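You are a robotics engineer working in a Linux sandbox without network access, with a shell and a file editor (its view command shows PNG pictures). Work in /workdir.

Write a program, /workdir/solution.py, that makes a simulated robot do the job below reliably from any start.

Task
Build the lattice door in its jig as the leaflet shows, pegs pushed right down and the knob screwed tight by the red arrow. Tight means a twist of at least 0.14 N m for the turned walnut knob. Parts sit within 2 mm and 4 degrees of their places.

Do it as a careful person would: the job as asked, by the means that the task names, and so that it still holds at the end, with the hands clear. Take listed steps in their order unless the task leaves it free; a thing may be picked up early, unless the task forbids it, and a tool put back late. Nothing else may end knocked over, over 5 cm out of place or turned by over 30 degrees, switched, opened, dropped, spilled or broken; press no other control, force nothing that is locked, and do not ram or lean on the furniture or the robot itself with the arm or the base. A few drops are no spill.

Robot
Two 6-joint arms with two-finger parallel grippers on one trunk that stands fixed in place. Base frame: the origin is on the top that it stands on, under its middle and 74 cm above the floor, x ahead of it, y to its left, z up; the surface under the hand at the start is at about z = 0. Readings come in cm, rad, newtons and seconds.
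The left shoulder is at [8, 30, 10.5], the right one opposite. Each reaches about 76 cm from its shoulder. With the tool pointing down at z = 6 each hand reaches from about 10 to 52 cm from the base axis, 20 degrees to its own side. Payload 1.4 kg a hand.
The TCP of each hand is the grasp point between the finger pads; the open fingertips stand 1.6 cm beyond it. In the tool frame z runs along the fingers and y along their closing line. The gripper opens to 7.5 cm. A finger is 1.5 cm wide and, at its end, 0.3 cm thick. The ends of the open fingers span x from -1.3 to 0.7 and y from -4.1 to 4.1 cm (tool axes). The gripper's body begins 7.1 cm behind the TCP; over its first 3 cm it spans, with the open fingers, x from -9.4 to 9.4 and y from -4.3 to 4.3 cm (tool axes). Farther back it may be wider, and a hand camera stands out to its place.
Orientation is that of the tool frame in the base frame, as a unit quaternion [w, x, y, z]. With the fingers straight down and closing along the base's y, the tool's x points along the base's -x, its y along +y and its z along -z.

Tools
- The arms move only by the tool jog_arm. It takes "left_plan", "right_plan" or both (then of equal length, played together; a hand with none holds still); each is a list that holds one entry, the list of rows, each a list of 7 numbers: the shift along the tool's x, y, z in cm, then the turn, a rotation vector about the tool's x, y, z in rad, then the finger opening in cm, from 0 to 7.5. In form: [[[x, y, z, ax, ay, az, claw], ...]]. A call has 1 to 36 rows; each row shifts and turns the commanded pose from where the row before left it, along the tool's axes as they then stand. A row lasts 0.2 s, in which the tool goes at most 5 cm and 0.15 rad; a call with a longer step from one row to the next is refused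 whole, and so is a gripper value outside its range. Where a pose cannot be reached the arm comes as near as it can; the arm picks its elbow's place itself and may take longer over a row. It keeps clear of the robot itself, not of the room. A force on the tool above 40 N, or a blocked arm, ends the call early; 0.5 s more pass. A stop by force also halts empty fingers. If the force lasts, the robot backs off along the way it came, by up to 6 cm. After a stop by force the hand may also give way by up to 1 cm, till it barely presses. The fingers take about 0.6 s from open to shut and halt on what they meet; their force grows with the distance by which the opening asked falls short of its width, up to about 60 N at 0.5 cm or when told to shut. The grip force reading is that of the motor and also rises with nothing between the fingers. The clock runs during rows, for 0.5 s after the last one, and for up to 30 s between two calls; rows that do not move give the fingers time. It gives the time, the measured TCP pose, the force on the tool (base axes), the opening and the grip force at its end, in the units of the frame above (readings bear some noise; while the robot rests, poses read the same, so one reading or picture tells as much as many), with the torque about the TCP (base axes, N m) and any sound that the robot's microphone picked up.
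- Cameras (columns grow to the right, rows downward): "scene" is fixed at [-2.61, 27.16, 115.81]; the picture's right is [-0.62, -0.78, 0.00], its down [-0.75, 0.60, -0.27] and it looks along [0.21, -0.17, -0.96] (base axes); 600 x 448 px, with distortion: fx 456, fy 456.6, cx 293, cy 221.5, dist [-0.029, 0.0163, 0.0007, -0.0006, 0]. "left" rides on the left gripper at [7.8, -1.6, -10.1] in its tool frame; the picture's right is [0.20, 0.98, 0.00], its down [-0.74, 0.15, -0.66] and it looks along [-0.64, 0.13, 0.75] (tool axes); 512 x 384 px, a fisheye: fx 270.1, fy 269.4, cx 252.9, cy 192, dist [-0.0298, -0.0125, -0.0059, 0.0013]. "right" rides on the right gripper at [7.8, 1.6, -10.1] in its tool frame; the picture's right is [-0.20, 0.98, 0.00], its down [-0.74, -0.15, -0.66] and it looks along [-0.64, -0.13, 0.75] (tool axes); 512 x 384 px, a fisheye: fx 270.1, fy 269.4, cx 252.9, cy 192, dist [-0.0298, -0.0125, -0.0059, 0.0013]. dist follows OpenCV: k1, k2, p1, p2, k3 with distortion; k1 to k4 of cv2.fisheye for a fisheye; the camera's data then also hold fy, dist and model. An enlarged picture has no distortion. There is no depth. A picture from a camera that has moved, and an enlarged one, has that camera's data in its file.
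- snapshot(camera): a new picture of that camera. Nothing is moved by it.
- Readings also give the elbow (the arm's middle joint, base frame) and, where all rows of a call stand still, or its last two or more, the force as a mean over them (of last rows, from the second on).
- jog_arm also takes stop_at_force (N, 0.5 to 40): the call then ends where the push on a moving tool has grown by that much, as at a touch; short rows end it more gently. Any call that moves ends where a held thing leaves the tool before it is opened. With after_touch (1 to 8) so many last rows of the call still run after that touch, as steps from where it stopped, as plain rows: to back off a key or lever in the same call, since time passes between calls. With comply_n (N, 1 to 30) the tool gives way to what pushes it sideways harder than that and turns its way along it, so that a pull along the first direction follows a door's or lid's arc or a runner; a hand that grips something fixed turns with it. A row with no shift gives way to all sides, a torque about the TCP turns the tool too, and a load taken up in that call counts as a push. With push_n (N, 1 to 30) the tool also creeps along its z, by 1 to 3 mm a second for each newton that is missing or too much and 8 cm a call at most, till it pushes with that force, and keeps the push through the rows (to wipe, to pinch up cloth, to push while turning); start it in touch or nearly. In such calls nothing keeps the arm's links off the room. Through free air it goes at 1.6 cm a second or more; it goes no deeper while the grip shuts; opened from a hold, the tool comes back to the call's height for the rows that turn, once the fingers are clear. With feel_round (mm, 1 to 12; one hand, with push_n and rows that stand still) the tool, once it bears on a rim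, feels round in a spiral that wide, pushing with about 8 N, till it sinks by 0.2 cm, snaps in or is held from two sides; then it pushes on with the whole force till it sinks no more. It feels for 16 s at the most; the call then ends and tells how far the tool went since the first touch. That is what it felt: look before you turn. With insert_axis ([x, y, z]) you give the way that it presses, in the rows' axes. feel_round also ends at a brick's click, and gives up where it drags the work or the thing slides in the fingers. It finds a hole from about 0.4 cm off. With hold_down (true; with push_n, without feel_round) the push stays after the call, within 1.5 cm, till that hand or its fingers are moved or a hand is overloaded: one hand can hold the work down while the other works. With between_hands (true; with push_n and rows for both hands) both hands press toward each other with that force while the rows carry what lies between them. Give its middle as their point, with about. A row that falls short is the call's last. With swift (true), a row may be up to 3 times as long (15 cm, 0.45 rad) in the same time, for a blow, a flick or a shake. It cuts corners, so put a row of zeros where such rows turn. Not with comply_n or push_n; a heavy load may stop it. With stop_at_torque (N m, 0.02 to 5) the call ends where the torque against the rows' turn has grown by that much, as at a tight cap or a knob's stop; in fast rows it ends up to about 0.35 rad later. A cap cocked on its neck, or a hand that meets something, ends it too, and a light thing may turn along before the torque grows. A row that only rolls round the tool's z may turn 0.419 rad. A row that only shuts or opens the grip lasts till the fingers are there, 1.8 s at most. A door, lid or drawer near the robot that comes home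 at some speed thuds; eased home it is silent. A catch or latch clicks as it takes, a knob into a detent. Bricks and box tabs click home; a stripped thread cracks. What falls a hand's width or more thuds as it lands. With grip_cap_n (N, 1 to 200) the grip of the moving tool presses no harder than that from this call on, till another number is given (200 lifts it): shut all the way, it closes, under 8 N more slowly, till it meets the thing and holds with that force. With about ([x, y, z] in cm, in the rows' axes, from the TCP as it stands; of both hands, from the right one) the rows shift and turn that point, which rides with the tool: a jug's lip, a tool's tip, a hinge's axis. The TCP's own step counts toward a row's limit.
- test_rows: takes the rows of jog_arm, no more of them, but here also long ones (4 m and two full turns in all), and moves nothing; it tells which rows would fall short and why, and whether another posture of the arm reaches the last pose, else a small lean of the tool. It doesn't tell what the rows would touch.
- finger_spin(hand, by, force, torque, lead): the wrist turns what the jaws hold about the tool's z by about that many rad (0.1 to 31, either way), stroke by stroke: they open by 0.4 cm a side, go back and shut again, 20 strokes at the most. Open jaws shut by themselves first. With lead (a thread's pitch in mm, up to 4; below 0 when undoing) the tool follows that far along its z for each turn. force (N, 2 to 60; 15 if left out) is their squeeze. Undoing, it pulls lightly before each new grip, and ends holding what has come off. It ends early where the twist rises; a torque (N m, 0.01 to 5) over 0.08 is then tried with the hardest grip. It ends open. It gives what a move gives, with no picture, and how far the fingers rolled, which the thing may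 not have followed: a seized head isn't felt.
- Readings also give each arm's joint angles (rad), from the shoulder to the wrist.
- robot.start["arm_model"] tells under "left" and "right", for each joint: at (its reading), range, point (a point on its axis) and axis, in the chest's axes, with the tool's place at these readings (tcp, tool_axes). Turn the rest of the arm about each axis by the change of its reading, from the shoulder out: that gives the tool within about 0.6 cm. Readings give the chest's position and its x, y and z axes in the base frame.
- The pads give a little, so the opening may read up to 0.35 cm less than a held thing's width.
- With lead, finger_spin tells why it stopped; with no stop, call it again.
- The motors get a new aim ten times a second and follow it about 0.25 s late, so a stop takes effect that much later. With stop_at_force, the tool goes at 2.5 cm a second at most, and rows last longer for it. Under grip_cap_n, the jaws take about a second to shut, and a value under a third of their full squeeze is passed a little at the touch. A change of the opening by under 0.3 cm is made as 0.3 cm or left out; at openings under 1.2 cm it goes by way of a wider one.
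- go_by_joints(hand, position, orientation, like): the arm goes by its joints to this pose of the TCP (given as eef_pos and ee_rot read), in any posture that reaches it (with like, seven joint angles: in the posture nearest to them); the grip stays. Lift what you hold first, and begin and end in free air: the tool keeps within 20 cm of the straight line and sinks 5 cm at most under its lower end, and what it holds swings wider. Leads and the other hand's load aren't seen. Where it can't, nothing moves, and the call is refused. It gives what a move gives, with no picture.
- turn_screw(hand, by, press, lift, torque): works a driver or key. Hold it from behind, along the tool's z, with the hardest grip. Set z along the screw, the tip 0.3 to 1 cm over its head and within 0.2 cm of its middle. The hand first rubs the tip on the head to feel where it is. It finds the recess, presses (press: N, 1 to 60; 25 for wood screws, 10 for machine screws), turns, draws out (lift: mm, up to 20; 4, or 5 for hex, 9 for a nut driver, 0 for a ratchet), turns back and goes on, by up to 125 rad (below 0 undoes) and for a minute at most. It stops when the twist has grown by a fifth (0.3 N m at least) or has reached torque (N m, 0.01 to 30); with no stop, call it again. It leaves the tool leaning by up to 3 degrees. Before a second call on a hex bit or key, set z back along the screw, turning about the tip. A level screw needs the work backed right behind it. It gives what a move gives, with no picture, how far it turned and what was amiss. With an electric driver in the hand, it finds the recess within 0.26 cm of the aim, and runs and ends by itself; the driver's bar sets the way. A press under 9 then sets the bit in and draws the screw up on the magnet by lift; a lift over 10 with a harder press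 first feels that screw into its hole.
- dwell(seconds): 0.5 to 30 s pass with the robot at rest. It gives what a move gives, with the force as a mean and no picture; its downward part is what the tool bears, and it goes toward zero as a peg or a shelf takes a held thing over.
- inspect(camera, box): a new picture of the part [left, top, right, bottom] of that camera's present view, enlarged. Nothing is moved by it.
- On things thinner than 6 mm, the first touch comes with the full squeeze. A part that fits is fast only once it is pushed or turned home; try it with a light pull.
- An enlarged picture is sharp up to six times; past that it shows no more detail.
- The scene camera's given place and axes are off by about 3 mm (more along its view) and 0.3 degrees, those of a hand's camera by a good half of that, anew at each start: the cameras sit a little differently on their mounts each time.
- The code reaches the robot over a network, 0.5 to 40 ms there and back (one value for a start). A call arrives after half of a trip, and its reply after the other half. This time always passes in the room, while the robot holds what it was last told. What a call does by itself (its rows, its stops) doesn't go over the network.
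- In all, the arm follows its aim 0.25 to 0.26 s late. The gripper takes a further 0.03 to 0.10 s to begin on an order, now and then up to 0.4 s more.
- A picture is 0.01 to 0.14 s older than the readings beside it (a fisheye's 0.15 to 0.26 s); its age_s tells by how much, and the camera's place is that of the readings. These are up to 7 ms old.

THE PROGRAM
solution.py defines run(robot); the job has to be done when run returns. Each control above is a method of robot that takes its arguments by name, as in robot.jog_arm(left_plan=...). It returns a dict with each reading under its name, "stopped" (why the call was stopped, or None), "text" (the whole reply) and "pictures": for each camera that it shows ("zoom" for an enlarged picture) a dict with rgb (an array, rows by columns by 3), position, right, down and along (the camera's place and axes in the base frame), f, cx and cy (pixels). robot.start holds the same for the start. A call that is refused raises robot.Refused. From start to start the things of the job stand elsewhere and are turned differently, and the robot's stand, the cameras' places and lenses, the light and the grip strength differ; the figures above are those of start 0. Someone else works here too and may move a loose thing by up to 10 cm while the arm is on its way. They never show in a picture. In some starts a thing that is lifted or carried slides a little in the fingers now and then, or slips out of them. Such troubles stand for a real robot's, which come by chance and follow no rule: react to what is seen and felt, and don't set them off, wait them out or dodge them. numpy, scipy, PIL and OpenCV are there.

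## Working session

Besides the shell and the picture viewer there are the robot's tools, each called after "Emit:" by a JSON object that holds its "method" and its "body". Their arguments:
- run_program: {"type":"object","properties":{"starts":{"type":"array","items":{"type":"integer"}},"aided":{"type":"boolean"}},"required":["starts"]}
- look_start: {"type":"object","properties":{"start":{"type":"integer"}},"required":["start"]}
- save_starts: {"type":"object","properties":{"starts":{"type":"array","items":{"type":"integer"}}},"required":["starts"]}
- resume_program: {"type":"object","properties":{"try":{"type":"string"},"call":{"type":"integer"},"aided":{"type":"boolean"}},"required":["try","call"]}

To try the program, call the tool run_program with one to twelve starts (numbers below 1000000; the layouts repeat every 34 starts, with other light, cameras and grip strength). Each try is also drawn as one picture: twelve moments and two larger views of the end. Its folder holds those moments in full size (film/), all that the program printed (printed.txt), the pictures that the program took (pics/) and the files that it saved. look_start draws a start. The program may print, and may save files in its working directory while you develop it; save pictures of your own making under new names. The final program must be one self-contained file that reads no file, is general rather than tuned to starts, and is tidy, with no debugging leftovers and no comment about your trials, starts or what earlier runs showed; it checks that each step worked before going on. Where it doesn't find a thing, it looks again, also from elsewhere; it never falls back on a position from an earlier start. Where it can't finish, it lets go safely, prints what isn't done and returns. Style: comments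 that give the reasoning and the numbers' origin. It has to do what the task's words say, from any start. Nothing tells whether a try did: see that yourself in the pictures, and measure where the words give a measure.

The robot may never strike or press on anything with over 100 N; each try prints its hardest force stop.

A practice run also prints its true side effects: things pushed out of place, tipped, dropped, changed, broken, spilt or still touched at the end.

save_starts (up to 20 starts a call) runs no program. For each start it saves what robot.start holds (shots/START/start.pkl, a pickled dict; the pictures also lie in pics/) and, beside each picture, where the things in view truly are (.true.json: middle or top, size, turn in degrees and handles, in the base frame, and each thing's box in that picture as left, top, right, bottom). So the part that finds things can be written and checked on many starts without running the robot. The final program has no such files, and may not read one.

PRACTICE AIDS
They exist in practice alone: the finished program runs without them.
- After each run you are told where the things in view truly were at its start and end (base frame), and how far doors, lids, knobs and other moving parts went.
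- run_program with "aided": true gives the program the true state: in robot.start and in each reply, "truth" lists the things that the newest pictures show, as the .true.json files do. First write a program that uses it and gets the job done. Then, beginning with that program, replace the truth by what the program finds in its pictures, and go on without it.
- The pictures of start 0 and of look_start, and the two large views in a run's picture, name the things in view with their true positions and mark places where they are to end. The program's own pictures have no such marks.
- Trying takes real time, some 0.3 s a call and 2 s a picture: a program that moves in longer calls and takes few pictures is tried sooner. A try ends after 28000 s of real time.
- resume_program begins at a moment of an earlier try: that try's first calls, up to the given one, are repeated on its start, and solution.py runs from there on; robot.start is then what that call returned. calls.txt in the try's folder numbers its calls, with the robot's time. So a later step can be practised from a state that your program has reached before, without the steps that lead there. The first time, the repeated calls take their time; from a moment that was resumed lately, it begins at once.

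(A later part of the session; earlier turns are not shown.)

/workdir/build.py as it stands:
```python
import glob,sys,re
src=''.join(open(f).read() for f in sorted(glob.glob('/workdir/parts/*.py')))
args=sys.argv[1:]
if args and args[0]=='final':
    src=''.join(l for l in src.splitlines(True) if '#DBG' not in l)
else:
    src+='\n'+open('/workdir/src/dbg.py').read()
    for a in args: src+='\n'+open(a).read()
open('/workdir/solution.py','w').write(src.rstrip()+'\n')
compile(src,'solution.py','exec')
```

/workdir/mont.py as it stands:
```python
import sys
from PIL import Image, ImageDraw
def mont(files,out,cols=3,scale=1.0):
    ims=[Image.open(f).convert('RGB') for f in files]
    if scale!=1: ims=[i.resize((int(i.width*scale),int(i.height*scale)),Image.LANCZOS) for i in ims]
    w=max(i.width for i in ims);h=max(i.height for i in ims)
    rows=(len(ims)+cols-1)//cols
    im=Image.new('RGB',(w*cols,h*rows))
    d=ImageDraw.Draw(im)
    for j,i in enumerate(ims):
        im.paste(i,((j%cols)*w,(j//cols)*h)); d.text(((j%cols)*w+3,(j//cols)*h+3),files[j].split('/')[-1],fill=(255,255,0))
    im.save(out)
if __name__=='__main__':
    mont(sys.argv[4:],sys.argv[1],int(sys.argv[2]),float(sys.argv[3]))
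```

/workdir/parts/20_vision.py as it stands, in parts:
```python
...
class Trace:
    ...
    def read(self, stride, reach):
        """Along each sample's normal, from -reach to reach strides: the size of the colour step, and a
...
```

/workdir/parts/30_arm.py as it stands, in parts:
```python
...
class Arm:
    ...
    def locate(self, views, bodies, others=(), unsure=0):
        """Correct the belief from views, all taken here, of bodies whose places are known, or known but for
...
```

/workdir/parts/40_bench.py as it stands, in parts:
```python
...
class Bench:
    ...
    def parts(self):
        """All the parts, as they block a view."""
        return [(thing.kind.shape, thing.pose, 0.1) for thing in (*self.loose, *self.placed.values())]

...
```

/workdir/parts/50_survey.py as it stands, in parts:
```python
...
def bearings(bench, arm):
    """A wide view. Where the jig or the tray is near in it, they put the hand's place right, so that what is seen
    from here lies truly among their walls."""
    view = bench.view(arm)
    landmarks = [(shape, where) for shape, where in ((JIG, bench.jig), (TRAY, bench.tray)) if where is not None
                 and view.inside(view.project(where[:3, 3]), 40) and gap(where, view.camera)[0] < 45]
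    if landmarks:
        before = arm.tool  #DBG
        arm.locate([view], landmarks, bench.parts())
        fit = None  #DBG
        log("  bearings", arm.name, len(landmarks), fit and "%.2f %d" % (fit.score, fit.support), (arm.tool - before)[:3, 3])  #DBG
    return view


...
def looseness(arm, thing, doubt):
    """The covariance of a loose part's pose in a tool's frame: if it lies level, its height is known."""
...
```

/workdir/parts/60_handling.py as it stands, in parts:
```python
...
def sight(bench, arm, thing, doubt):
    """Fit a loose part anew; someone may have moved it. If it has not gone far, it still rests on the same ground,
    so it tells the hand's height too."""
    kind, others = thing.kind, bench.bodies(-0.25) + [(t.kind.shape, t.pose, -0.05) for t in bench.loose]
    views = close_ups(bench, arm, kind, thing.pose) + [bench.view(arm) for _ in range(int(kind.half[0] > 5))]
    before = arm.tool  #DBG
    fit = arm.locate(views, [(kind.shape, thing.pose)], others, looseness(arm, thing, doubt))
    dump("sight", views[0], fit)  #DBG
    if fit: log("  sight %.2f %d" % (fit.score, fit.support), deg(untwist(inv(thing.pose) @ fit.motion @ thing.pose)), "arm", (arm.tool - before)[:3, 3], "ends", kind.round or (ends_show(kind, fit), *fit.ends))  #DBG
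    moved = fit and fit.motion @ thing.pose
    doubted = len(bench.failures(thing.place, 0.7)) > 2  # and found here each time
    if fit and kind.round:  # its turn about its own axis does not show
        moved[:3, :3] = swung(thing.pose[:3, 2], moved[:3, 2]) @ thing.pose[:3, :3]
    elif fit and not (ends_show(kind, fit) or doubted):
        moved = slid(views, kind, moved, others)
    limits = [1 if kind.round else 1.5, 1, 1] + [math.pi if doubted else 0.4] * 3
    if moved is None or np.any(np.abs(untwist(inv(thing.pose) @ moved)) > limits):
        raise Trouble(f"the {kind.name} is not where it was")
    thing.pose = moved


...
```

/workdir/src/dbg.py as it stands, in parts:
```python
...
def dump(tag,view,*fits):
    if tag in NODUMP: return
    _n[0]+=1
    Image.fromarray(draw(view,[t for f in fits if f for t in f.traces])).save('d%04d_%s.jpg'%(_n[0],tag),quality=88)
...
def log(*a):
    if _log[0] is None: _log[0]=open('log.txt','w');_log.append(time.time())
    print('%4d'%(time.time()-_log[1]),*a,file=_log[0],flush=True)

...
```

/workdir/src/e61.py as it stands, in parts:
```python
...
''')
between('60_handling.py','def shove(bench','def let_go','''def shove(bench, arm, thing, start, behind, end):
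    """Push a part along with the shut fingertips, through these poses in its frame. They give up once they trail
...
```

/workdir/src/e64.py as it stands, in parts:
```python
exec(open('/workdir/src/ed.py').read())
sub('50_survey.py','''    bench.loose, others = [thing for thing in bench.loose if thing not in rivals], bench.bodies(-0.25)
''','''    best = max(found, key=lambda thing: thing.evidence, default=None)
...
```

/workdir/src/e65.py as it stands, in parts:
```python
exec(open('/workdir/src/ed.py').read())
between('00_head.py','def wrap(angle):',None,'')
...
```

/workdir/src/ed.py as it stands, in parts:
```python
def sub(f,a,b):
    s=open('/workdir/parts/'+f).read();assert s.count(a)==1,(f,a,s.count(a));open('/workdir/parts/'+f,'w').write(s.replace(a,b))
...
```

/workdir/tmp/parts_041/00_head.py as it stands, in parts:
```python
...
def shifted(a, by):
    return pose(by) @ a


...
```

```bash
cd /workdir && F='CARRY|SHOVE|TROUBLE|STOP|SHORT|miss \[|attempt|review|\[[0-9], [0-9], | id |CHECKPOINT|tamp'; echo "=== 43";  awk '$1>=1356 && $1<1460' runs/042_start43/log.txt | grep -E "$F" | grep -v 'grasp miss' | cut -c1-200;  echo "=== 44"; awk '$1>=540 && $1<1800' runs/042_start44/log.txt | grep -E "$F" | grep -vE 'grasp miss|attempt 0' | cut -c1-170
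```

```text
=== 43
1368   review 0.74 186 1 [[-0.8, 1.1, 1.9], [-1.0, 1.2, 2.7]]
1375   review 0.76 192 1 [[-0.1, -0.6, -0.0], [0.3, -1.0, 0.3]]
1420 id [ 39.239 -28.331   3.401] 3 [] []
1427 id [ 13.471 -40.694   0.6  ] 2 [('brace', '+z', 1027, (516, 541, 0.2, 0.1)), ('brace', '+z', 1027, (540, 516, 0.2, 0.1)), ('brace', '-z', 494, (456, 93, 0.4, 0.3)), ('brace', '+y', 346, (353, 32,
1437 id [ 23.992 -72.721   0.6  ] 2 [('knob', '+z', 829, (423, 423, 0.2, 0.1)), ('knob', '+z', 826, (422, 427, 0.2, 0.1)), ('knob', '+z', 825, (427, 422, 0.2, 0.1)), ('knob', '+z', 822, (424, 425, 0.2
1437 [0, 0, 0, 0, 0, 1, 0, 1] bra+z(13,-41,0.6) kno+z(25,-72,1.2)
1437 TROUBLE no brace was to be had
1444 CARRY brace right cost 2.8 +z [ 13.495 -41.077   0.6  ] [ 10.811 -61.983   0.6  ]  spare 2.0  
1454 CARRY brace right cost 0.3 +z [ 10.8   -61.968   0.6  ] None  spare 2.0  
=== 44
 543   review 0.55 733 1 [[0.7, 0.5, 0.1], [0.7, 0.7, 0.1]]
 544 CARRY rail left cost 0.1 +z [33.435 45.546  0.8  ] None  spare 2.0  
 548 TROUBLE the rail is not where it was
 557 id [27.76  45.637  0.6  ] 2 [('rail', '+z', 2266, (1058, 1483, 0.4, 0.1)), ('rail', '+z', 2264, (1483, 1058, 0.4, 0.1)), ('rail', '+z', 2264, (1483, 1058, 0.4, 0.1))
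 557 [0, 0, 1, 2, 3, 4, 4, 1] bra+z(37,-3,0.6) bra+z(50,-5,0.6) peg+z(58,-13,1.4) sho+z(54,-25,0.6) sho+z(48,-31,0.6) peg+z(43,-28,2.3) peg+z(34,-37,1.4) lon+z(23,-41,0.6
 567 CARRY rail left cost 0.5 +z [27.681 45.364  0.8  ] None  spare 2.0  
 600   review 0.60 478 1 [[0.9, -0.1, 0.1], [0.9, -0.0, 0.3]]
 600 CHECKPOINT 881 peg
 600 CARRY peg right cost 0.3 +z [ 42.613 -28.451   2.3  ] None  spare 2.0  
 624   tamp [0.038 0.841 1.5  ]
 630   review 0.65 47 1 [[0.2, -0.1, -0.5], [0.2, -0.1, -0.5]]
 632 CARRY peg right cost 1.5 +z [ 34.192 -36.816   1.4  ] [ 9.545 -1.19   1.4  ]  spare 2.0  
 646 CARRY peg left cost 0.0 +z [ 9.416 -1.232  1.4  ] None  spare 2.0  
 649 TROUBLE the peg is not where it was
 659 id [ 9.371 -1.512  0.6  ] 2 [('peg', '+z', 207, (118, 102, 0.3, 0.1)), ('peg', '+z', 180, (134, 60, 0.3, 0.0)), ('peg', '+z', 176, (134, 57, 0.3, 0.0)), ('peg', '+z'
 659 [0, 0, 0, 2, 3, 4, 3, 1] bra+z(37,-3,0.6) bra+z(50,-5,0.6) peg+z(58,-13,1.4) sho+z(54,-25,0.6) sho+z(48,-31,0.6) lon+z(23,-41,0.6) bra+y(21,-31,0.7) kno+z(20,-26,1.2
 665 CARRY peg right cost 1.6 +z [ 32.185 -21.761   2.3  ] [15.548 -7.187  1.4  ]  spare 2.0  
 678 CARRY peg left cost 0.2 +z [15.53  -7.144  1.4  ] None  spare 2.0  
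 705   tamp [1.494 0.957 0.469]
 713   review 0.67 66 1 [[0.2, 0.1, 0.2], [0.2, 0.1, 0.2]]
 713 CARRY peg right cost 1.5 +z [ 57.507 -13.059   1.4  ] None  spare 2.0  
 743   tamp [-0.013 -1.512 -1.662]
 749   review 0.63 48 1 [[-0.2, -0.4, -0.7], [-0.2, -0.4, -0.3]]
 750 CARRY peg right cost 1.8 +z [ 9.499 -1.454  1.4  ] [15.548 -7.187  1.4  ]  spare 2.0  
 760 CARRY peg left cost 0.0 +z [15.553 -7.093  1.4  ] None  spare 2.0  
 763 TROUBLE the peg is not where it was
 773 id [15.403 -7.423  0.6  ] 2 [('peg', '+z', 264, (154, 116, 0.2, 0.1)), ('peg', '+z', 247, (132, 147, 0.4, 0.1)), ('peg', '+z', 241, (152, 112, 0.4, 0.1))] []
 773 [0, 0, 0, 2, 3, 4, 1, 1] bra+z(37,-3,0.6) bra+z(50,-5,0.6) sho+z(54,-25,0.6) sho+z(48,-31,0.6) lon+z(23,-41,0.6) bra+y(21,-31,0.7) kno+z(20,-26,1.2) sho+z(34,-16,1.5
 777 CARRY peg right cost 1.8 +z [15.623 -7.339  1.4  ] [ 9.545 -1.19   1.4  ]  spare 2.0  
 787 CARRY peg left cost 0.1 +z [ 9.356 -1.183  1.4  ] None  spare 2.0  
 790 TROUBLE the peg is not where it was
 804 id [ 9.328 -1.343  0.6  ] 2 [('peg', '+z', 232, (114, 129, 0.3, 0.1)), ('peg', '+z', 227, (130, 104, 0.2, 0.1)), ('peg', '+z', 191, (148, 60, 0.4, 0.1))] []
 804 [0, 0, 0, 2, 3, 4, 1, 1] bra+z(37,-3,0.6) bra+z(50,-5,0.6) sho+z(54,-25,0.6) sho+z(48,-31,0.6) lon+z(23,-41,0.6) bra+y(21,-31,0.7) kno+z(20,-26,1.2) sho+z(34,-16,1.5
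 808 CARRY peg left cost 1.9 +z [ 9.429 -1.358  1.4  ] None  spare 2.0  
 837   tamp [ 0.07   0.48  -0.959]
 845   review 0.67 48 1 [[0.1, -0.3, 0.0], [0.1, -0.3, 0.0]]
 845 CHECKPOINT 1447 long bar
 904 CARRY long bar left cost 0.1 +z [13.829  8.512  0.6  ] None  spare 2.0  
 948   review 0.71 631 1 [[1.2, 1.3, -1.9], [0.1, 1.3, -0.5]]
 951 CARRY long bar right cost 1.6 +z [ 22.695 -40.503   0.6  ] [18.543  1.815  0.6  ]  spare 2.0  
1036 CARRY long bar left cost 0.1 +z [18.359  1.823  0.6  ] None  spare 2.0  
1090   review 0.68 663 1 [[-0.0, 0.4, 0.6], [-1.1, 0.4, 1.2]]
1090 CHECKPOINT 2247 short bar
1093 CARRY short bar right cost 1.8 +z [ 53.894 -25.149   0.6  ] [18.543  1.815  0.6  ]  spare 2.0  
1176 CARRY short bar left cost 0.3 +z [18.52   1.936  0.6  ] None  spare 2.0  
1229   review 0.74 467 1 [[-0.7, -0.6, -0.2], [-0.7, -0.9, -1.4]]
1231 CARRY short bar right cost 1.5 +z [ 48.427 -31.014   0.6  ] None  spare 2.0  
1280   review 0.68 346 1 [[-0.1, 0.1, 1.2], [-0.1, -0.2, 0.3]]
1290 CARRY short bar right cost 1.8 +z [ 34.06  -15.782   1.5  ] [18.543  1.815  0.6  ]  spare 2.0  
1318 CARRY short bar left cost 0.3 +z [18.496  1.914  0.6  ] None  spare 2.0  
1376   review 0.65 410 1 [[0.9, 0.5, 0.3], [0.9, 0.2, 0.6]]
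1376 CHECKPOINT 2928 brace
1391 CARRY brace right cost 2.0 +z [50.224 -5.401  0.6  ] None  spare 2.0  
1430   review 0.58 200 1 [[0.3, -0.7, -5.2], [0.2, -0.7, -5.4]]
1433 CARRY brace right cost 2.2 +z [ 3.801 -7.467  0.6  ] [18.543  1.815  0.6  ]  spare 2.0  
1465 CARRY brace left cost 0.3 +z [18.487  1.782  0.6  ] None  spare 2.0  
1471   STOP left stopped in row 6 (left hand): the held thing left the tool; the commanded pose is now the measured one
1471 TROUBLE the left arm was stopped: stopped in row 6 (left hand): the held thing left the tool; the commanded pose is now the measured one
1480 id [18.448  1.799  0.6  ] 2 [('brace', '+z', 880, (514, 376, 0.1, 0.1)), ('brace', '+z', 871, (373, 509, 0.1, 0.1)), ('brace', '+y', 131, (53, 113, 0.6, 0.5))] []
1480 [0, 0, 0, 0, 0, 3, 0, 1] bra+z(37,-3,0.6) bra+y(21,-31,0.7) kno+z(20,-26,1.2) bra+z(19,2,0.6)
1483 [0, 0, 0, 0, 0, 3, 0, 1] bra+z(37,-3,0.6) bra+y(21,-31,0.7) kno+z(20,-26,1.2) bra+z(19,2,0.6)
1492 CARRY brace left cost 2.7 +z [18.562  1.829  0.6  ] [12.545 -1.189  0.6  ]  spare 2.0  
1525 CARRY brace left cost 0.6 +z [12.595 -1.263  0.6  ] None  spare 2.0  
1564   review 0.74 299 1 [[-0.5, 0.7, 0.2], [-0.4, 0.7, 0.3]]
1565 CARRY brace left cost 2.2 +z [36.877 -3.391  0.6  ] [12.545 -1.189  0.6  ]  spare 1.0  
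1590 CARRY brace left cost 0.9 +z [12.487 -1.24   0.6  ] None  spare 2.0  
1627   review 0.71 254 1 [[0.3, 1.4, 0.8], [-0.1, 1.7, 1.3]]
1628 CARRY brace right cost 3.7 +y [ 20.903 -30.565   0.707] [12.545 -1.189  0.6  ] RELAY spare 2.0  
1632   SHORT right [-0.057 -0.206  2.382  0.966  0.052  0.051] : row 2 (row 2: the arm would meet the robot's body; short by 0.5 cm and 0.017 rad)
1632   SHORT right [-0.056 -0.205  2.387  0.96   0.05   0.05 ] : row 1 (row 1: the arm would meet the robot's body; short by 0.5 cm and 0.0 rad)
1632   miss [0.01  0.005 0.928] [ 0.004  0.007 -0.002 -0.001  0.     0.001]
1632 TROUBLE the fingers met something beside the brace
1633 [0, 0, 0, 0, 0, 0, 0, 1] kno+z(20,-26,1.2)
1671 id [ 20.969 -25.321   0.6  ] 2 [('knob', '+z', 712, (373, 351, 0.2, 0.1)), ('knob', '+z', 712, (359, 368, 0.2, 0.1)), ('knob', '+z', 711, (372, 352, 0.2, 0.1)), ('kn
1676 id [ 21.119 -30.574   0.783] 2 [('brace', '+y', 1035, (584, 455, 0.1, 0.1)), ('brace', '+y', 1025, (458, 574, 0.1, 0.1)), ('brace', '+y', 857, (392, 576, 0.4, 0.4)),
1684 id [40.666  3.428  1.8  ] 3 [] []
1689 id [41.794 10.817  2.105] 3 [] []
1695 id [41.819 15.361  2.4  ] 3 [] []
1700 id [41.83  20.184  2.491] 3 [] []
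1700 [0, 0, 0, 0, 0, 1, 0, 1] kno+z(20,-26,1.2) bra+y(21,-31,0.7)
1700 TROUBLE no brace was to be had
1702 CARRY brace right cost 5.9 +y [ 20.909 -30.558   0.707] [12.545 -1.189  0.6  ] RELAY spare 2.0  
1734 CARRY brace left cost 1.6 +z [12.454 -1.202  0.6  ] None  spare 2.0  
1737 TROUBLE the brace is not where it was
1746 id [12.314 -0.729  0.6  ] 2 [('brace', '+z', 936, (512, 503, 0.3, 0.1)), ('brace', '+z', 936, (505, 511, 0.3, 0.1)), ('brace', '-z', 413, (367, 68, 0.3, 0.6)), ('bra
1746 [0, 0, 0, 0, 0, 1, 0, 1] kno+z(20,-26,1.2) bra+z(12,-1,0.6)
1762 CARRY brace right cost 2.3 +z [12.3   -0.835  0.6  ] [18.543  1.815  0.6  ]  spare 2.0  
1778 CARRY brace left cost 0.8 +z [18.552  1.763  0.6  ] None  spare 2.0  
```

```bash
cd /workdir && for s in 44 65 37 56; do echo == $s; grep -B3 -A1 'is not where it was' runs/042_start$s/log.txt | cut -c1-200 | grep -v '^--'; done; ls runs/042_start44 | grep -E 'sight' | wc -l
```

```text
== 44
 544 CARRY rail left cost 0.1 +z [33.435 45.546  0.8  ] None  spare 2.0  
 547   sight 0.60 411 [ 0.252  0.828 -0.02   0.227 -0.149  0.451] arm [0.023 0.046 0.088] ends (np.False_, array([0.  , 0.01]), array([ 31, 183]))
 548   slid []
 548 TROUBLE the rail is not where it was
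 557 id [27.76  45.637  0.6  ] 2 [('rail', '+z', 2266, (1058, 1483, 0.4, 0.1)), ('rail', '+z', 2264, (1483, 1058, 0.4, 0.1)), ('rail', '+z', 2264, (1483, 1058, 0.4, 0.1)), ('rail', '+z', 2264, (1482, 
 638   hold 0.46 20 [-0.016  0.004  0.009 -0.069  0.083  0.004] sd [0.079 0.022 0.104 0.42  0.618 1.03 ]
 639   set down [-0.128 -0.041  0.219  0.18   0.202  0.028]
 646 CARRY peg left cost 0.0 +z [ 9.416 -1.232  1.4  ] None  spare 2.0  
 649 TROUBLE the peg is not where it was
 654   bearings right 1 None [ 0.104 -0.139 -0.058]
 756   hold 0.52 20 [ 0.004 -0.029 -0.013 -0.048 -0.325 -0.023] sd [0.076 0.018 0.103 0.322 0.578 1.028]
 758   set down [ 0.005  0.094  0.098  0.361 -0.173 -0.091]
 760 CARRY peg left cost 0.0 +z [15.553 -7.093  1.4  ] None  spare 2.0  
 763 TROUBLE the peg is not where it was
 766   bearings right 1 None [-0.126 -0.089  0.075]
 783   hold 0.53 17 [-0.004  0.004 -0.004  0.035 -0.122 -0.023] sd [0.085 0.02  0.11  0.328 0.671 1.029]
 785   set down [-0.189  0.007  0.171 -0.002  0.092  0.076]
 787 CARRY peg left cost 0.1 +z [ 9.356 -1.183  1.4  ] None  spare 2.0  
 790 TROUBLE the peg is not where it was
 796   bearings right 1 None [ 0.055 -0.109 -0.107]
1736   slid [(0.4, np.float64(-0.67))]
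1737   sight 0.41 115 [-0.017 -0.032 -0.038  0.211  0.09   0.047] arm [-0.011  0.024  0.072] ends (np.False_, array([0.5 , 0.12]), array([ 76, 101]))
1737   slid []
1737 TROUBLE the brace is not where it was
1745   bearings right 1 None [ 0.072 -0.029 -0.046]
== 65
 590   hold 0.42 19 [-0.03   0.06   0.05  -0.245  0.028 -0.004] sd [0.079 0.024 0.106 0.461 0.639 1.031]
 592   set down [ 0.006  0.069  0.486  0.196 -0.01  -0.028]
 597 CARRY peg left cost 0.0 +z [9.088 8.286 1.4  ] None  spare 2.0  
 600 TROUBLE the peg is not where it was
 602   bearings left 2 None [ 0.057  0.132 -0.151]
 716   hold 0.85 7 [-0.006 -0.009  0.049  0.013  0.125  0.012] sd [0.059 0.02  0.087 1.031 2.526 1.031]
 717   set down [-0.034  0.182  0.597  0.42   0.503 -0.065]
 720 CARRY peg left cost 0.0 +z [9.048 8.399 1.4  ] None  spare 2.0  
 723 TROUBLE the peg is not where it was
 725   bearings left 2 None [ 0.043 -0.05  -0.137]
1119 CARRY brace right cost 2.1 +z [45.102 -7.083  1.426] [18.232 -0.631  0.6  ]  spare 2.0  
1122   sight 0.57 78 [-0.021  0.106 -0.05  -0.801  2.417 -1.945] arm [0.003 0.007 0.019] ends (np.False_, array([0.01, 0.77]), array([46, 54]))
1122   slid []
1122 TROUBLE the brace is not where it was
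1125   bearings right 1 None [ 0.036 -0.044 -0.01 ]
== 37
1116   hold 0.69 195 [ 0.09  -0.     0.023 -0.955 -0.143  0.012] sd [0.006 0.004 0.013 0.449 0.189 0.052]
1119   hold 0.58 186 [ 0.004 -0.003  0.016  0.519 -0.144 -0.064] sd [0.005 0.006 0.014 0.627 0.217 0.058]
1122   sight 0.61 320 [-0.114  0.081 -1.027  3.118 -0.242  0.401] arm [-0.002  0.028  0.195] ends (np.True_, array([0.38, 0.56]), array([15, 97]))
1122 TROUBLE the short bar is not where it was
1127   hold 0.68 195 [-0.005 -0.004 -0.016 -0.82   0.156  0.03 ] sd [0.005 0.004 0.013 0.518 0.188 0.052]
1488   refit brace 0.73 82 [ 0.339 -0.032  0.177] [0.367 0.053]
1488 CHECKPOINT 3364 knob
1494 CARRY knob right cost 1.5 +z [ 3.057 -9.598  1.25 ] [14.628  2.237  1.25 ]  spare 2.0  
1497 TROUBLE the knob is not where it was
1499   bearings right 1 None [-0.027 -0.077 -0.086]
== 56
 928   sight 0.53 318 [ 0.165  0.096  0.016 -0.275 -0.051  0.307] arm [-0.009 -0.004 -0.034] ends (np.True_, array([0.12, 0.51]), array([47, 28]))
 930   sight 0.44 405 [ 0.019  0.038  0.013 -0.191 -0.283  0.174] arm [-0.015 -0.032 -0.023] ends (np.False_, array([0.02, 0.41]), array([57, 31]))
 931   slid []
 931 TROUBLE the short bar is not where it was
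 935   bearings right 1 None [-0.244 -0.017 -0.248]
74
```

```bash
cd /workdir && python3 - <<'EOF'
import glob,os,re
for s,times in ((44,(649,763,790,1737)),(65,(600,723,1122)),(56,(931,))):
    d='runs/042_start%d/'%s
    fs=sorted(glob.glob(d+'d*_*.jpg'))
    # sight followed by id => failed sight
    out=[a for a,b in zip(fs,fs[1:]) if 'sight' in a and ('_id' in b)]
    print(s,out)
EOF
grep -A6 -E '^ (592|717) ' runs/042_start65/log.txt | cut -c1-180
```

```text
44 ['runs/042_start44/d0064_sight.jpg', 'runs/042_start44/d0096_sight.jpg', 'runs/042_start44/d0130_sight.jpg', 'runs/042_start44/d0136_sight.jpg', 'runs/042_start44/d0275_sight.jpg', 'runs/042_start44/d0308_sight.jpg', 'runs/042_start44/d0320_sight.jpg']
65 ['runs/042_start65/d0101_sight.jpg', 'runs/042_start65/d0133_sight.jpg', 'runs/042_start65/d0248_sight.jpg']
56 ['runs/042_start56/d0204_sight.jpg', 'runs/042_start56/d0332_sight.jpg']
 592   set down [ 0.006  0.069  0.486  0.196 -0.01  -0.028]
 597 CARRY peg left cost 0.0 +z [9.088 8.286 1.4  ] None  spare 2.0  
 600 TROUBLE the peg is not where it was
 602   bearings left 2 None [ 0.057  0.132 -0.151]
 604   bearings left 2 None [ 0.083  0.088 -0.16 ]
 608 id [9.385 7.212 0.6  ] 2 [('peg', '+z', 261, (156, 132, 0.4, 0.2)), ('peg', '+z', 254, (141, 152, 0.5, 0.1)), ('peg', '+z', 254, (141, 154, 0.5, 0.1)), ('peg', '+z', 199, (75,
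 608 [0, 0, 0, 2, 3, 4, 3, 1] peg+z(31,-24,1.4) sho+z(29,-11,1.5) kno+z(10,-7,1.2) bra+z(45,-7,1.4) sho+z(50,-4,0.6) peg+z(55,-7,1.4) bra+z(56,-19,0.6) bra+z(55,-25,0.6) lon+z(34,3
--
 717   set down [-0.034  0.182  0.597  0.42   0.503 -0.065]
 720 CARRY peg left cost 0.0 +z [9.048 8.399 1.4  ] None  spare 2.0  
 723 TROUBLE the peg is not where it was
 725   bearings left 2 None [ 0.043 -0.05  -0.137]
 727   bearings left 2 None [ 0.074  0.087 -0.156]
 732 id [9.348 7.317 0.6  ] 2 [('peg', '+z', 279, (145, 155, 0.3, 0.1)), ('peg', '+z', 275, (172, 122, 0.3, 0.1)), ('peg', '+z', 255, (169, 112, 0.4, 0.0))] []
 732 [0, 0, 0, 2, 3, 4, 1, 1] sho+z(29,-11,1.5) kno+z(10,-7,1.2) bra+z(45,-7,1.4) sho+z(50,-4,0.6) bra+z(56,-19,0.6) bra+z(55,-25,0.6) lon+z(34,3,1.5) sho+z(41,6,0.6) lon+z(34,0,1.
```

```bash
cd /workdir && python3 mont.py tmp/m.png 4 0.6 runs/042_start44/d0096_sight.jpg runs/042_start44/d0130_sight.jpg runs/042_start44/d0136_sight.jpg runs/042_start44/d0320_sight.jpg runs/042_start65/d0101_sight.jpg runs/042_start65/d0133_sight.jpg runs/042_start65/d0248_sight.jpg runs/042_start56/d0204_sight.jpg; grep -E 'CARRY peg|\] peg|set down' runs/042_start65/log.txt | cut -c1-420 | head -12
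```

```text
 344 [1, 1, 2, 2, 3, 4, 4, 1] peg+z(24,-26,1.4) peg+z(31,-24,1.4) sho+z(29,-11,1.5) peg+z(19,-13,1.4) kno+z(10,-7,1.2) bra+z(45,-7,1.4) sho+z(50,-4,0.6) peg+z(55,-7,1.4) bra+z(56,-19,0.6) bra+z(55,-25,0.6) lon+z(34,3,1.5) sho+z(41,6,0.6) lon+z(34,0,1.5) bra+z(15,1,0.6) stu+z(31,41,0.8) pla+z(33,48,0.8) rai+z(24,59,0.8) rai+z(32,72,0.8)
 502   set down [ 0.065 -0.045  0.075 -0.28  -0.089  0.066]
 543 CARRY peg left cost 0.0 +z [ 18.981 -13.362   1.4  ] None  spare 2.0  
 581 CARRY peg right cost 1.5 +z [ 24.484 -25.513   1.4  ] [9.082 8.217 1.4  ]  spare 2.0  
 592   set down [ 0.006  0.069  0.486  0.196 -0.01  -0.028]
 597 CARRY peg left cost 0.0 +z [9.088 8.286 1.4  ] None  spare 2.0  
 608 [0, 0, 0, 2, 3, 4, 3, 1] peg+z(31,-24,1.4) sho+z(29,-11,1.5) kno+z(10,-7,1.2) bra+z(45,-7,1.4) sho+z(50,-4,0.6) peg+z(55,-7,1.4) bra+z(56,-19,0.6) bra+z(55,-25,0.6) lon+z(34,3,1.5) sho+z(41,6,0.6) lon+z(34,0,1.5) bra+z(15,1,0.6) peg+z(9,7,1.4)
 617 CARRY peg right cost 1.6 +z [ 30.526 -23.994   1.4  ] [15.031 11.317  1.4  ]  spare 2.0  
 625   set down [ 0.014  0.072  0.529  0.391 -0.053  0.125]
 636 CARRY peg left cost 0.5 +z [15.045 11.389  1.4  ] None  spare 2.0  
 677 CARRY peg left cost 1.7 +z [9.283 7.36  1.4  ] None  spare 2.0  
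 707 CARRY peg right cost 2.0 +z [55.11  -7.474  1.4  ] [9.082 8.217 1.4  ]  spare 2.0  
```

View /workdir/tmp/m.png

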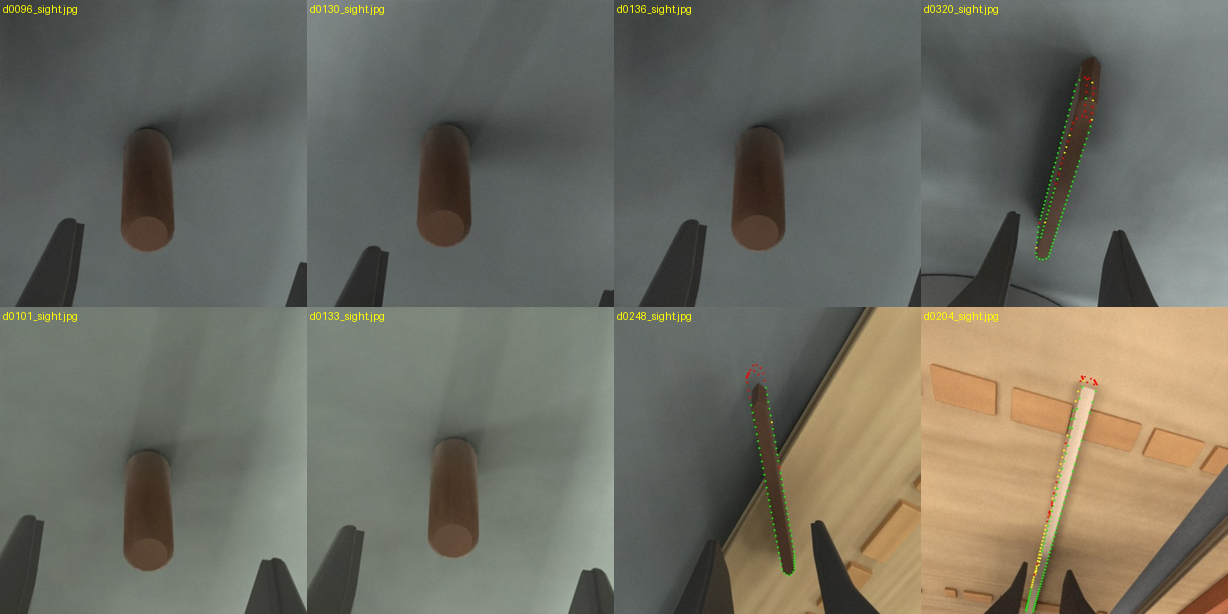

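```bash
cd /workdir && for s in 44 65 39 42; do echo == $s; grep -A2 'CARRY peg' runs/042_start$s/log.txt | grep -E 'CARRY|sight|TROUBLE' | awk '/CARRY/{printf "\n%s %s %s %s: ",$4,$8,$9,$10} /sight/{printf "%s/%s [%s %s %s] ", $3,$4,$5,$6,$7} /TROUBLE/{printf "FAIL"}'; echo; done; ls runs/042_start44/pics | wc -l; ls runs/042_start44/pics | head -4
```

```text
== 44

right [ 42.613 -28.451: 0.66/58 [[ 0.186 0.096] 0.61/58 [[ 0.009 -0.026] 
right [ 34.192 -36.816: 0.53/58 [[ 0.054 -0.003] 0.53/58 [[ 0.009 -0.003] 
left [ 9.416 -1.232: FAIL
right [ 32.185 -21.761: 0.68/58 [[-0.008 0.03 -0.008] 0.69/58 [[ 0.025 -0.057] 
left [15.53 -7.144 1.4: 0.50/58 [[-0.015 -0.667 0.126] 0.47/58 [[-0.011 0.067 0.105] 
right [ 57.507 -13.059: 0.45/46 [[ 0.127 -0.042] 0.48/53 [[ 0.004 -0.011] 
right [ 9.499 -1.454: 0.43/58 [[-0.108 0.151 0.063] 0.44/58 [[ 0.038 -0.025] 
left [15.553 -7.093 1.4: FAIL
right [15.623 -7.339 1.4: 0.46/58 [[ 0.103 0.074] 0.42/58 [[ 0.016 0.007] 
left [ 9.356 -1.183: FAIL
left [ 9.429 -1.358: 0.36/58 [[ -0.043 0.414] 0.48/58 [[ 0.034 -0.001] 
== 65

left [ 18.981 -13.362: 0.55/58 [[-0.286 0.162 0.12] 0.51/58 [[ 0.014 -0.051] 
right [ 24.484 -25.513: 0.50/58 [[ 0.2 -0.011] 0.49/58 [[ 0.011 -0.017] 
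left [9.088 8.286 1.4: FAIL
right [ 30.526 -23.994: 0.49/58 [[ 0.152 0.157] 0.47/58 [[ 0.025 0.01] 
left [15.045 11.389 1.4: 0.54/58 [[ 0.148 -0.821] 0.50/58 [[-0.022 0.003 0.02] 
left [9.283 7.36 1.4: 0.49/58 [[ 0.089 -0.187] 0.46/58 [[ 0.032 0.02] 
right [55.11 -7.474 1.4: 0.43/32 [[ 0.208 -0.16] 0.52/40 [[ 0.005 0.047] 
left [9.048 8.399 1.4: FAIL
right [9.249 7.645 1.4: 0.46/58 [[ 0.574 -0.602] 0.45/58 [[ 0.005 0.056] 
left [14.978 11.371 1.4: 0.58/58 [[ 0.252 -0.817] 0.52/58 [[ 0.012 0.011] 
== 39

right [ 30.378 -28.853: 0.50/58 [[ 0.233 0.19] 0.48/58 [[ 0.009 -0.001] 
right [ 29.29 -20.499: 0.76/39 [[ 0.08 0.16] 0.79/38 [[ 0.021 0.015] 
left [13.11 4.009 1.4: 0.51/58 [[ 0.239 -0.568] 0.52/58 [[ 0.006 0.034] 
right [ 32.211 -15.038: 0.68/58 [[ 0.053 -0.09] 0.70/58 [[ 0.008 0.018] 
left [13.1 4.013 1.4: 0.54/58 [[ 0.165 -0.502] 0.55/58 [[ 0.028 0.001] 
right [ 48.994 -31.326: 0.44/58 [[-0.049 0.043 -0.076] 0.46/58 [[-0.014 -0.05 -0.029] 
left [13.06 3.978 1.4: 0.53/58 [[ 0.24 -0.516] 0.53/58 [[ 0. -0.009] 
== 42

right [ 41.536 -27.426: 0.72/58 [[ 0.19 0.079] 0.71/58 [[-0. -0.042 -0.023] 
right [ 36.255 -31.246: 0.76/38 [[ 0.036 0.053] 0.82/36 [[-0.046 -0.026 -0.041] 
left [11.628 0.629 1.4: 0.53/58 [[ 0.242 -0.546] 0.52/58 [[ 0.024 0.014] 
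right [ 39.127 -34.063: 0.57/66 [[ 0.045 -0.12] 0.58/66 [[ 0.006 -0.011] 
right [18.256 -0.488 0.4: 0.50/58 [[-0.035 -0.137 -0.025] 0.50/58 [[-0.01 -0.016 -0.04] 
left [8.286 3.443 1.4: 0.23/58 [[-0. -0.516 0.006] 0.45/58 [[ 0.014 -0.035] 
right [ 27.346 -34.496: 0.51/66 [[ 0.003 -0.196] 0.53/66 [[ 0.009 -0.013] 
right [18.311 -0.462 0.4: 0.53/58 [[-0.044 -0.359 -0.142] 0.47/58 [[-0.002 0.004 0.018] 
left [8.328 3.528 1.4: 0.48/58 [[ 0.099 -0.629] 0.46/58 [[ 0.037 -0.009] 
1642
000_left.json
000_left.png
000_right.json
000_right.png
```

```bash
cd /workdir && python3 - <<'EOF'
exec(open('/workdir/src/ed.py').read())
f='60_handling.py'
sub(f,'''    fit = arm.locate(views, [(kind.shape, thing.pose)], others, looseness(arm, thing, doubt))
    dump("sight", views[0], fit)  #DBG
''','''    # Near the bases, the two arms disagree by up to 1 cm, and a fit does not find a small part from so far off.
    for offset in (0 * X, X, -X, Y, -Y)[:1 + 4 * kind.round]:
        start = shifted(thing.pose, 0.8 * offset)
        fit = arm.locate(views, [(kind.shape, start)], others, looseness(arm, thing, doubt))
        if fit:
            break
    if offset.any(): log("  OFFSET", offset, bool(fit))  #DBG
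    dump("sight", views[0], fit)  #DBG
''')
sub(f,'''    moved = fit and fit.motion @ thing.pose
''','''    moved = fit and fit.motion @ start
''')
sub(f,'''    limits = [1 if kind.round else 1.5, 1, 1] + [math.pi if doubted else 0.4] * 3
''','''    limits = [1.5, 1.5 if kind.round else 1, 1] + [math.pi if doubted else 0.4] * 3
''')
sub('50_survey.py','''        arm.locate([view], landmarks, bench.parts())
        fit = None  #DBG
        log("  bearings", arm.name, len(landmarks), fit and "%.2f %d" % (fit.score, fit.support), (arm.tool - before)[:3, 3])  #DBG
''','''        arm.locate([view], landmarks, bench.parts())
        log("  bearings", arm.name, len(landmarks), (arm.tool - before)[:3, 3])  #DBG
''')
EOF
sed -n '/^def sight/,/^def squared/p' parts/60_handling.py | grep -v '#DBG'; python3 build.py final && python3 src/names.py; python3 build.py && timeout 300 python3 src/t25b.py 3
```

```text
def sight(bench, arm, thing, doubt):
    """Fit a loose part anew; someone may have moved it. If it has not gone far, it still rests on the same ground,
    so it tells the hand's height too."""
    kind, others = thing.kind, bench.bodies(-0.25) + [(t.kind.shape, t.pose, -0.05) for t in bench.loose]
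    views = close_ups(bench, arm, kind, thing.pose) + [bench.view(arm) for _ in range(int(kind.half[0] > 5))]
    # Near the bases, the two arms disagree by up to 1 cm, and a fit does not find a small part from so far off.
    for offset in (0 * X, X, -X, Y, -Y)[:1 + 4 * kind.round]:
        start = shifted(thing.pose, 0.8 * offset)
        fit = arm.locate(views, [(kind.shape, start)], others, looseness(arm, thing, doubt))
        if fit:
            break
    moved = fit and fit.motion @ start
    doubted = len(bench.failures(thing.place, 0.7)) > 2  # and found here each time
    if fit and kind.round:  # its turn about its own axis does not show
        moved[:3, :3] = swung(thing.pose[:3, 2], moved[:3, 2]) @ thing.pose[:3, :3]
    elif fit and not (ends_show(kind, fit) or doubted):
        moved = slid(views, kind, moved, others)
    limits = [1.5, 1.5 if kind.round else 1, 1] + [math.pi if doubted else 0.4] * 3
    if moved is None or np.any(np.abs(untwist(inv(thing.pose) @ moved)) > limits):
        raise Trouble(f"the {kind.name} is not where it was")
    thing.pose = moved


def squared(kind, hold):
unused globals {'finger_shape', 'MAT'}
unused attrs set() unused methods {'__init__'}
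lines 2717 long 0 120
3 y12 pR5.6>n pR3.3> sR2.1H
```

```bash
cd /workdir && ls runs | tail -5 && python3 build.py && wc -l solution.py && python3 -c "import ast;ast.parse(open('solution.py').read())"
```

```text
042_start58
042_start63
042_start65
043_start39
044_start39
2862 solution.py
```

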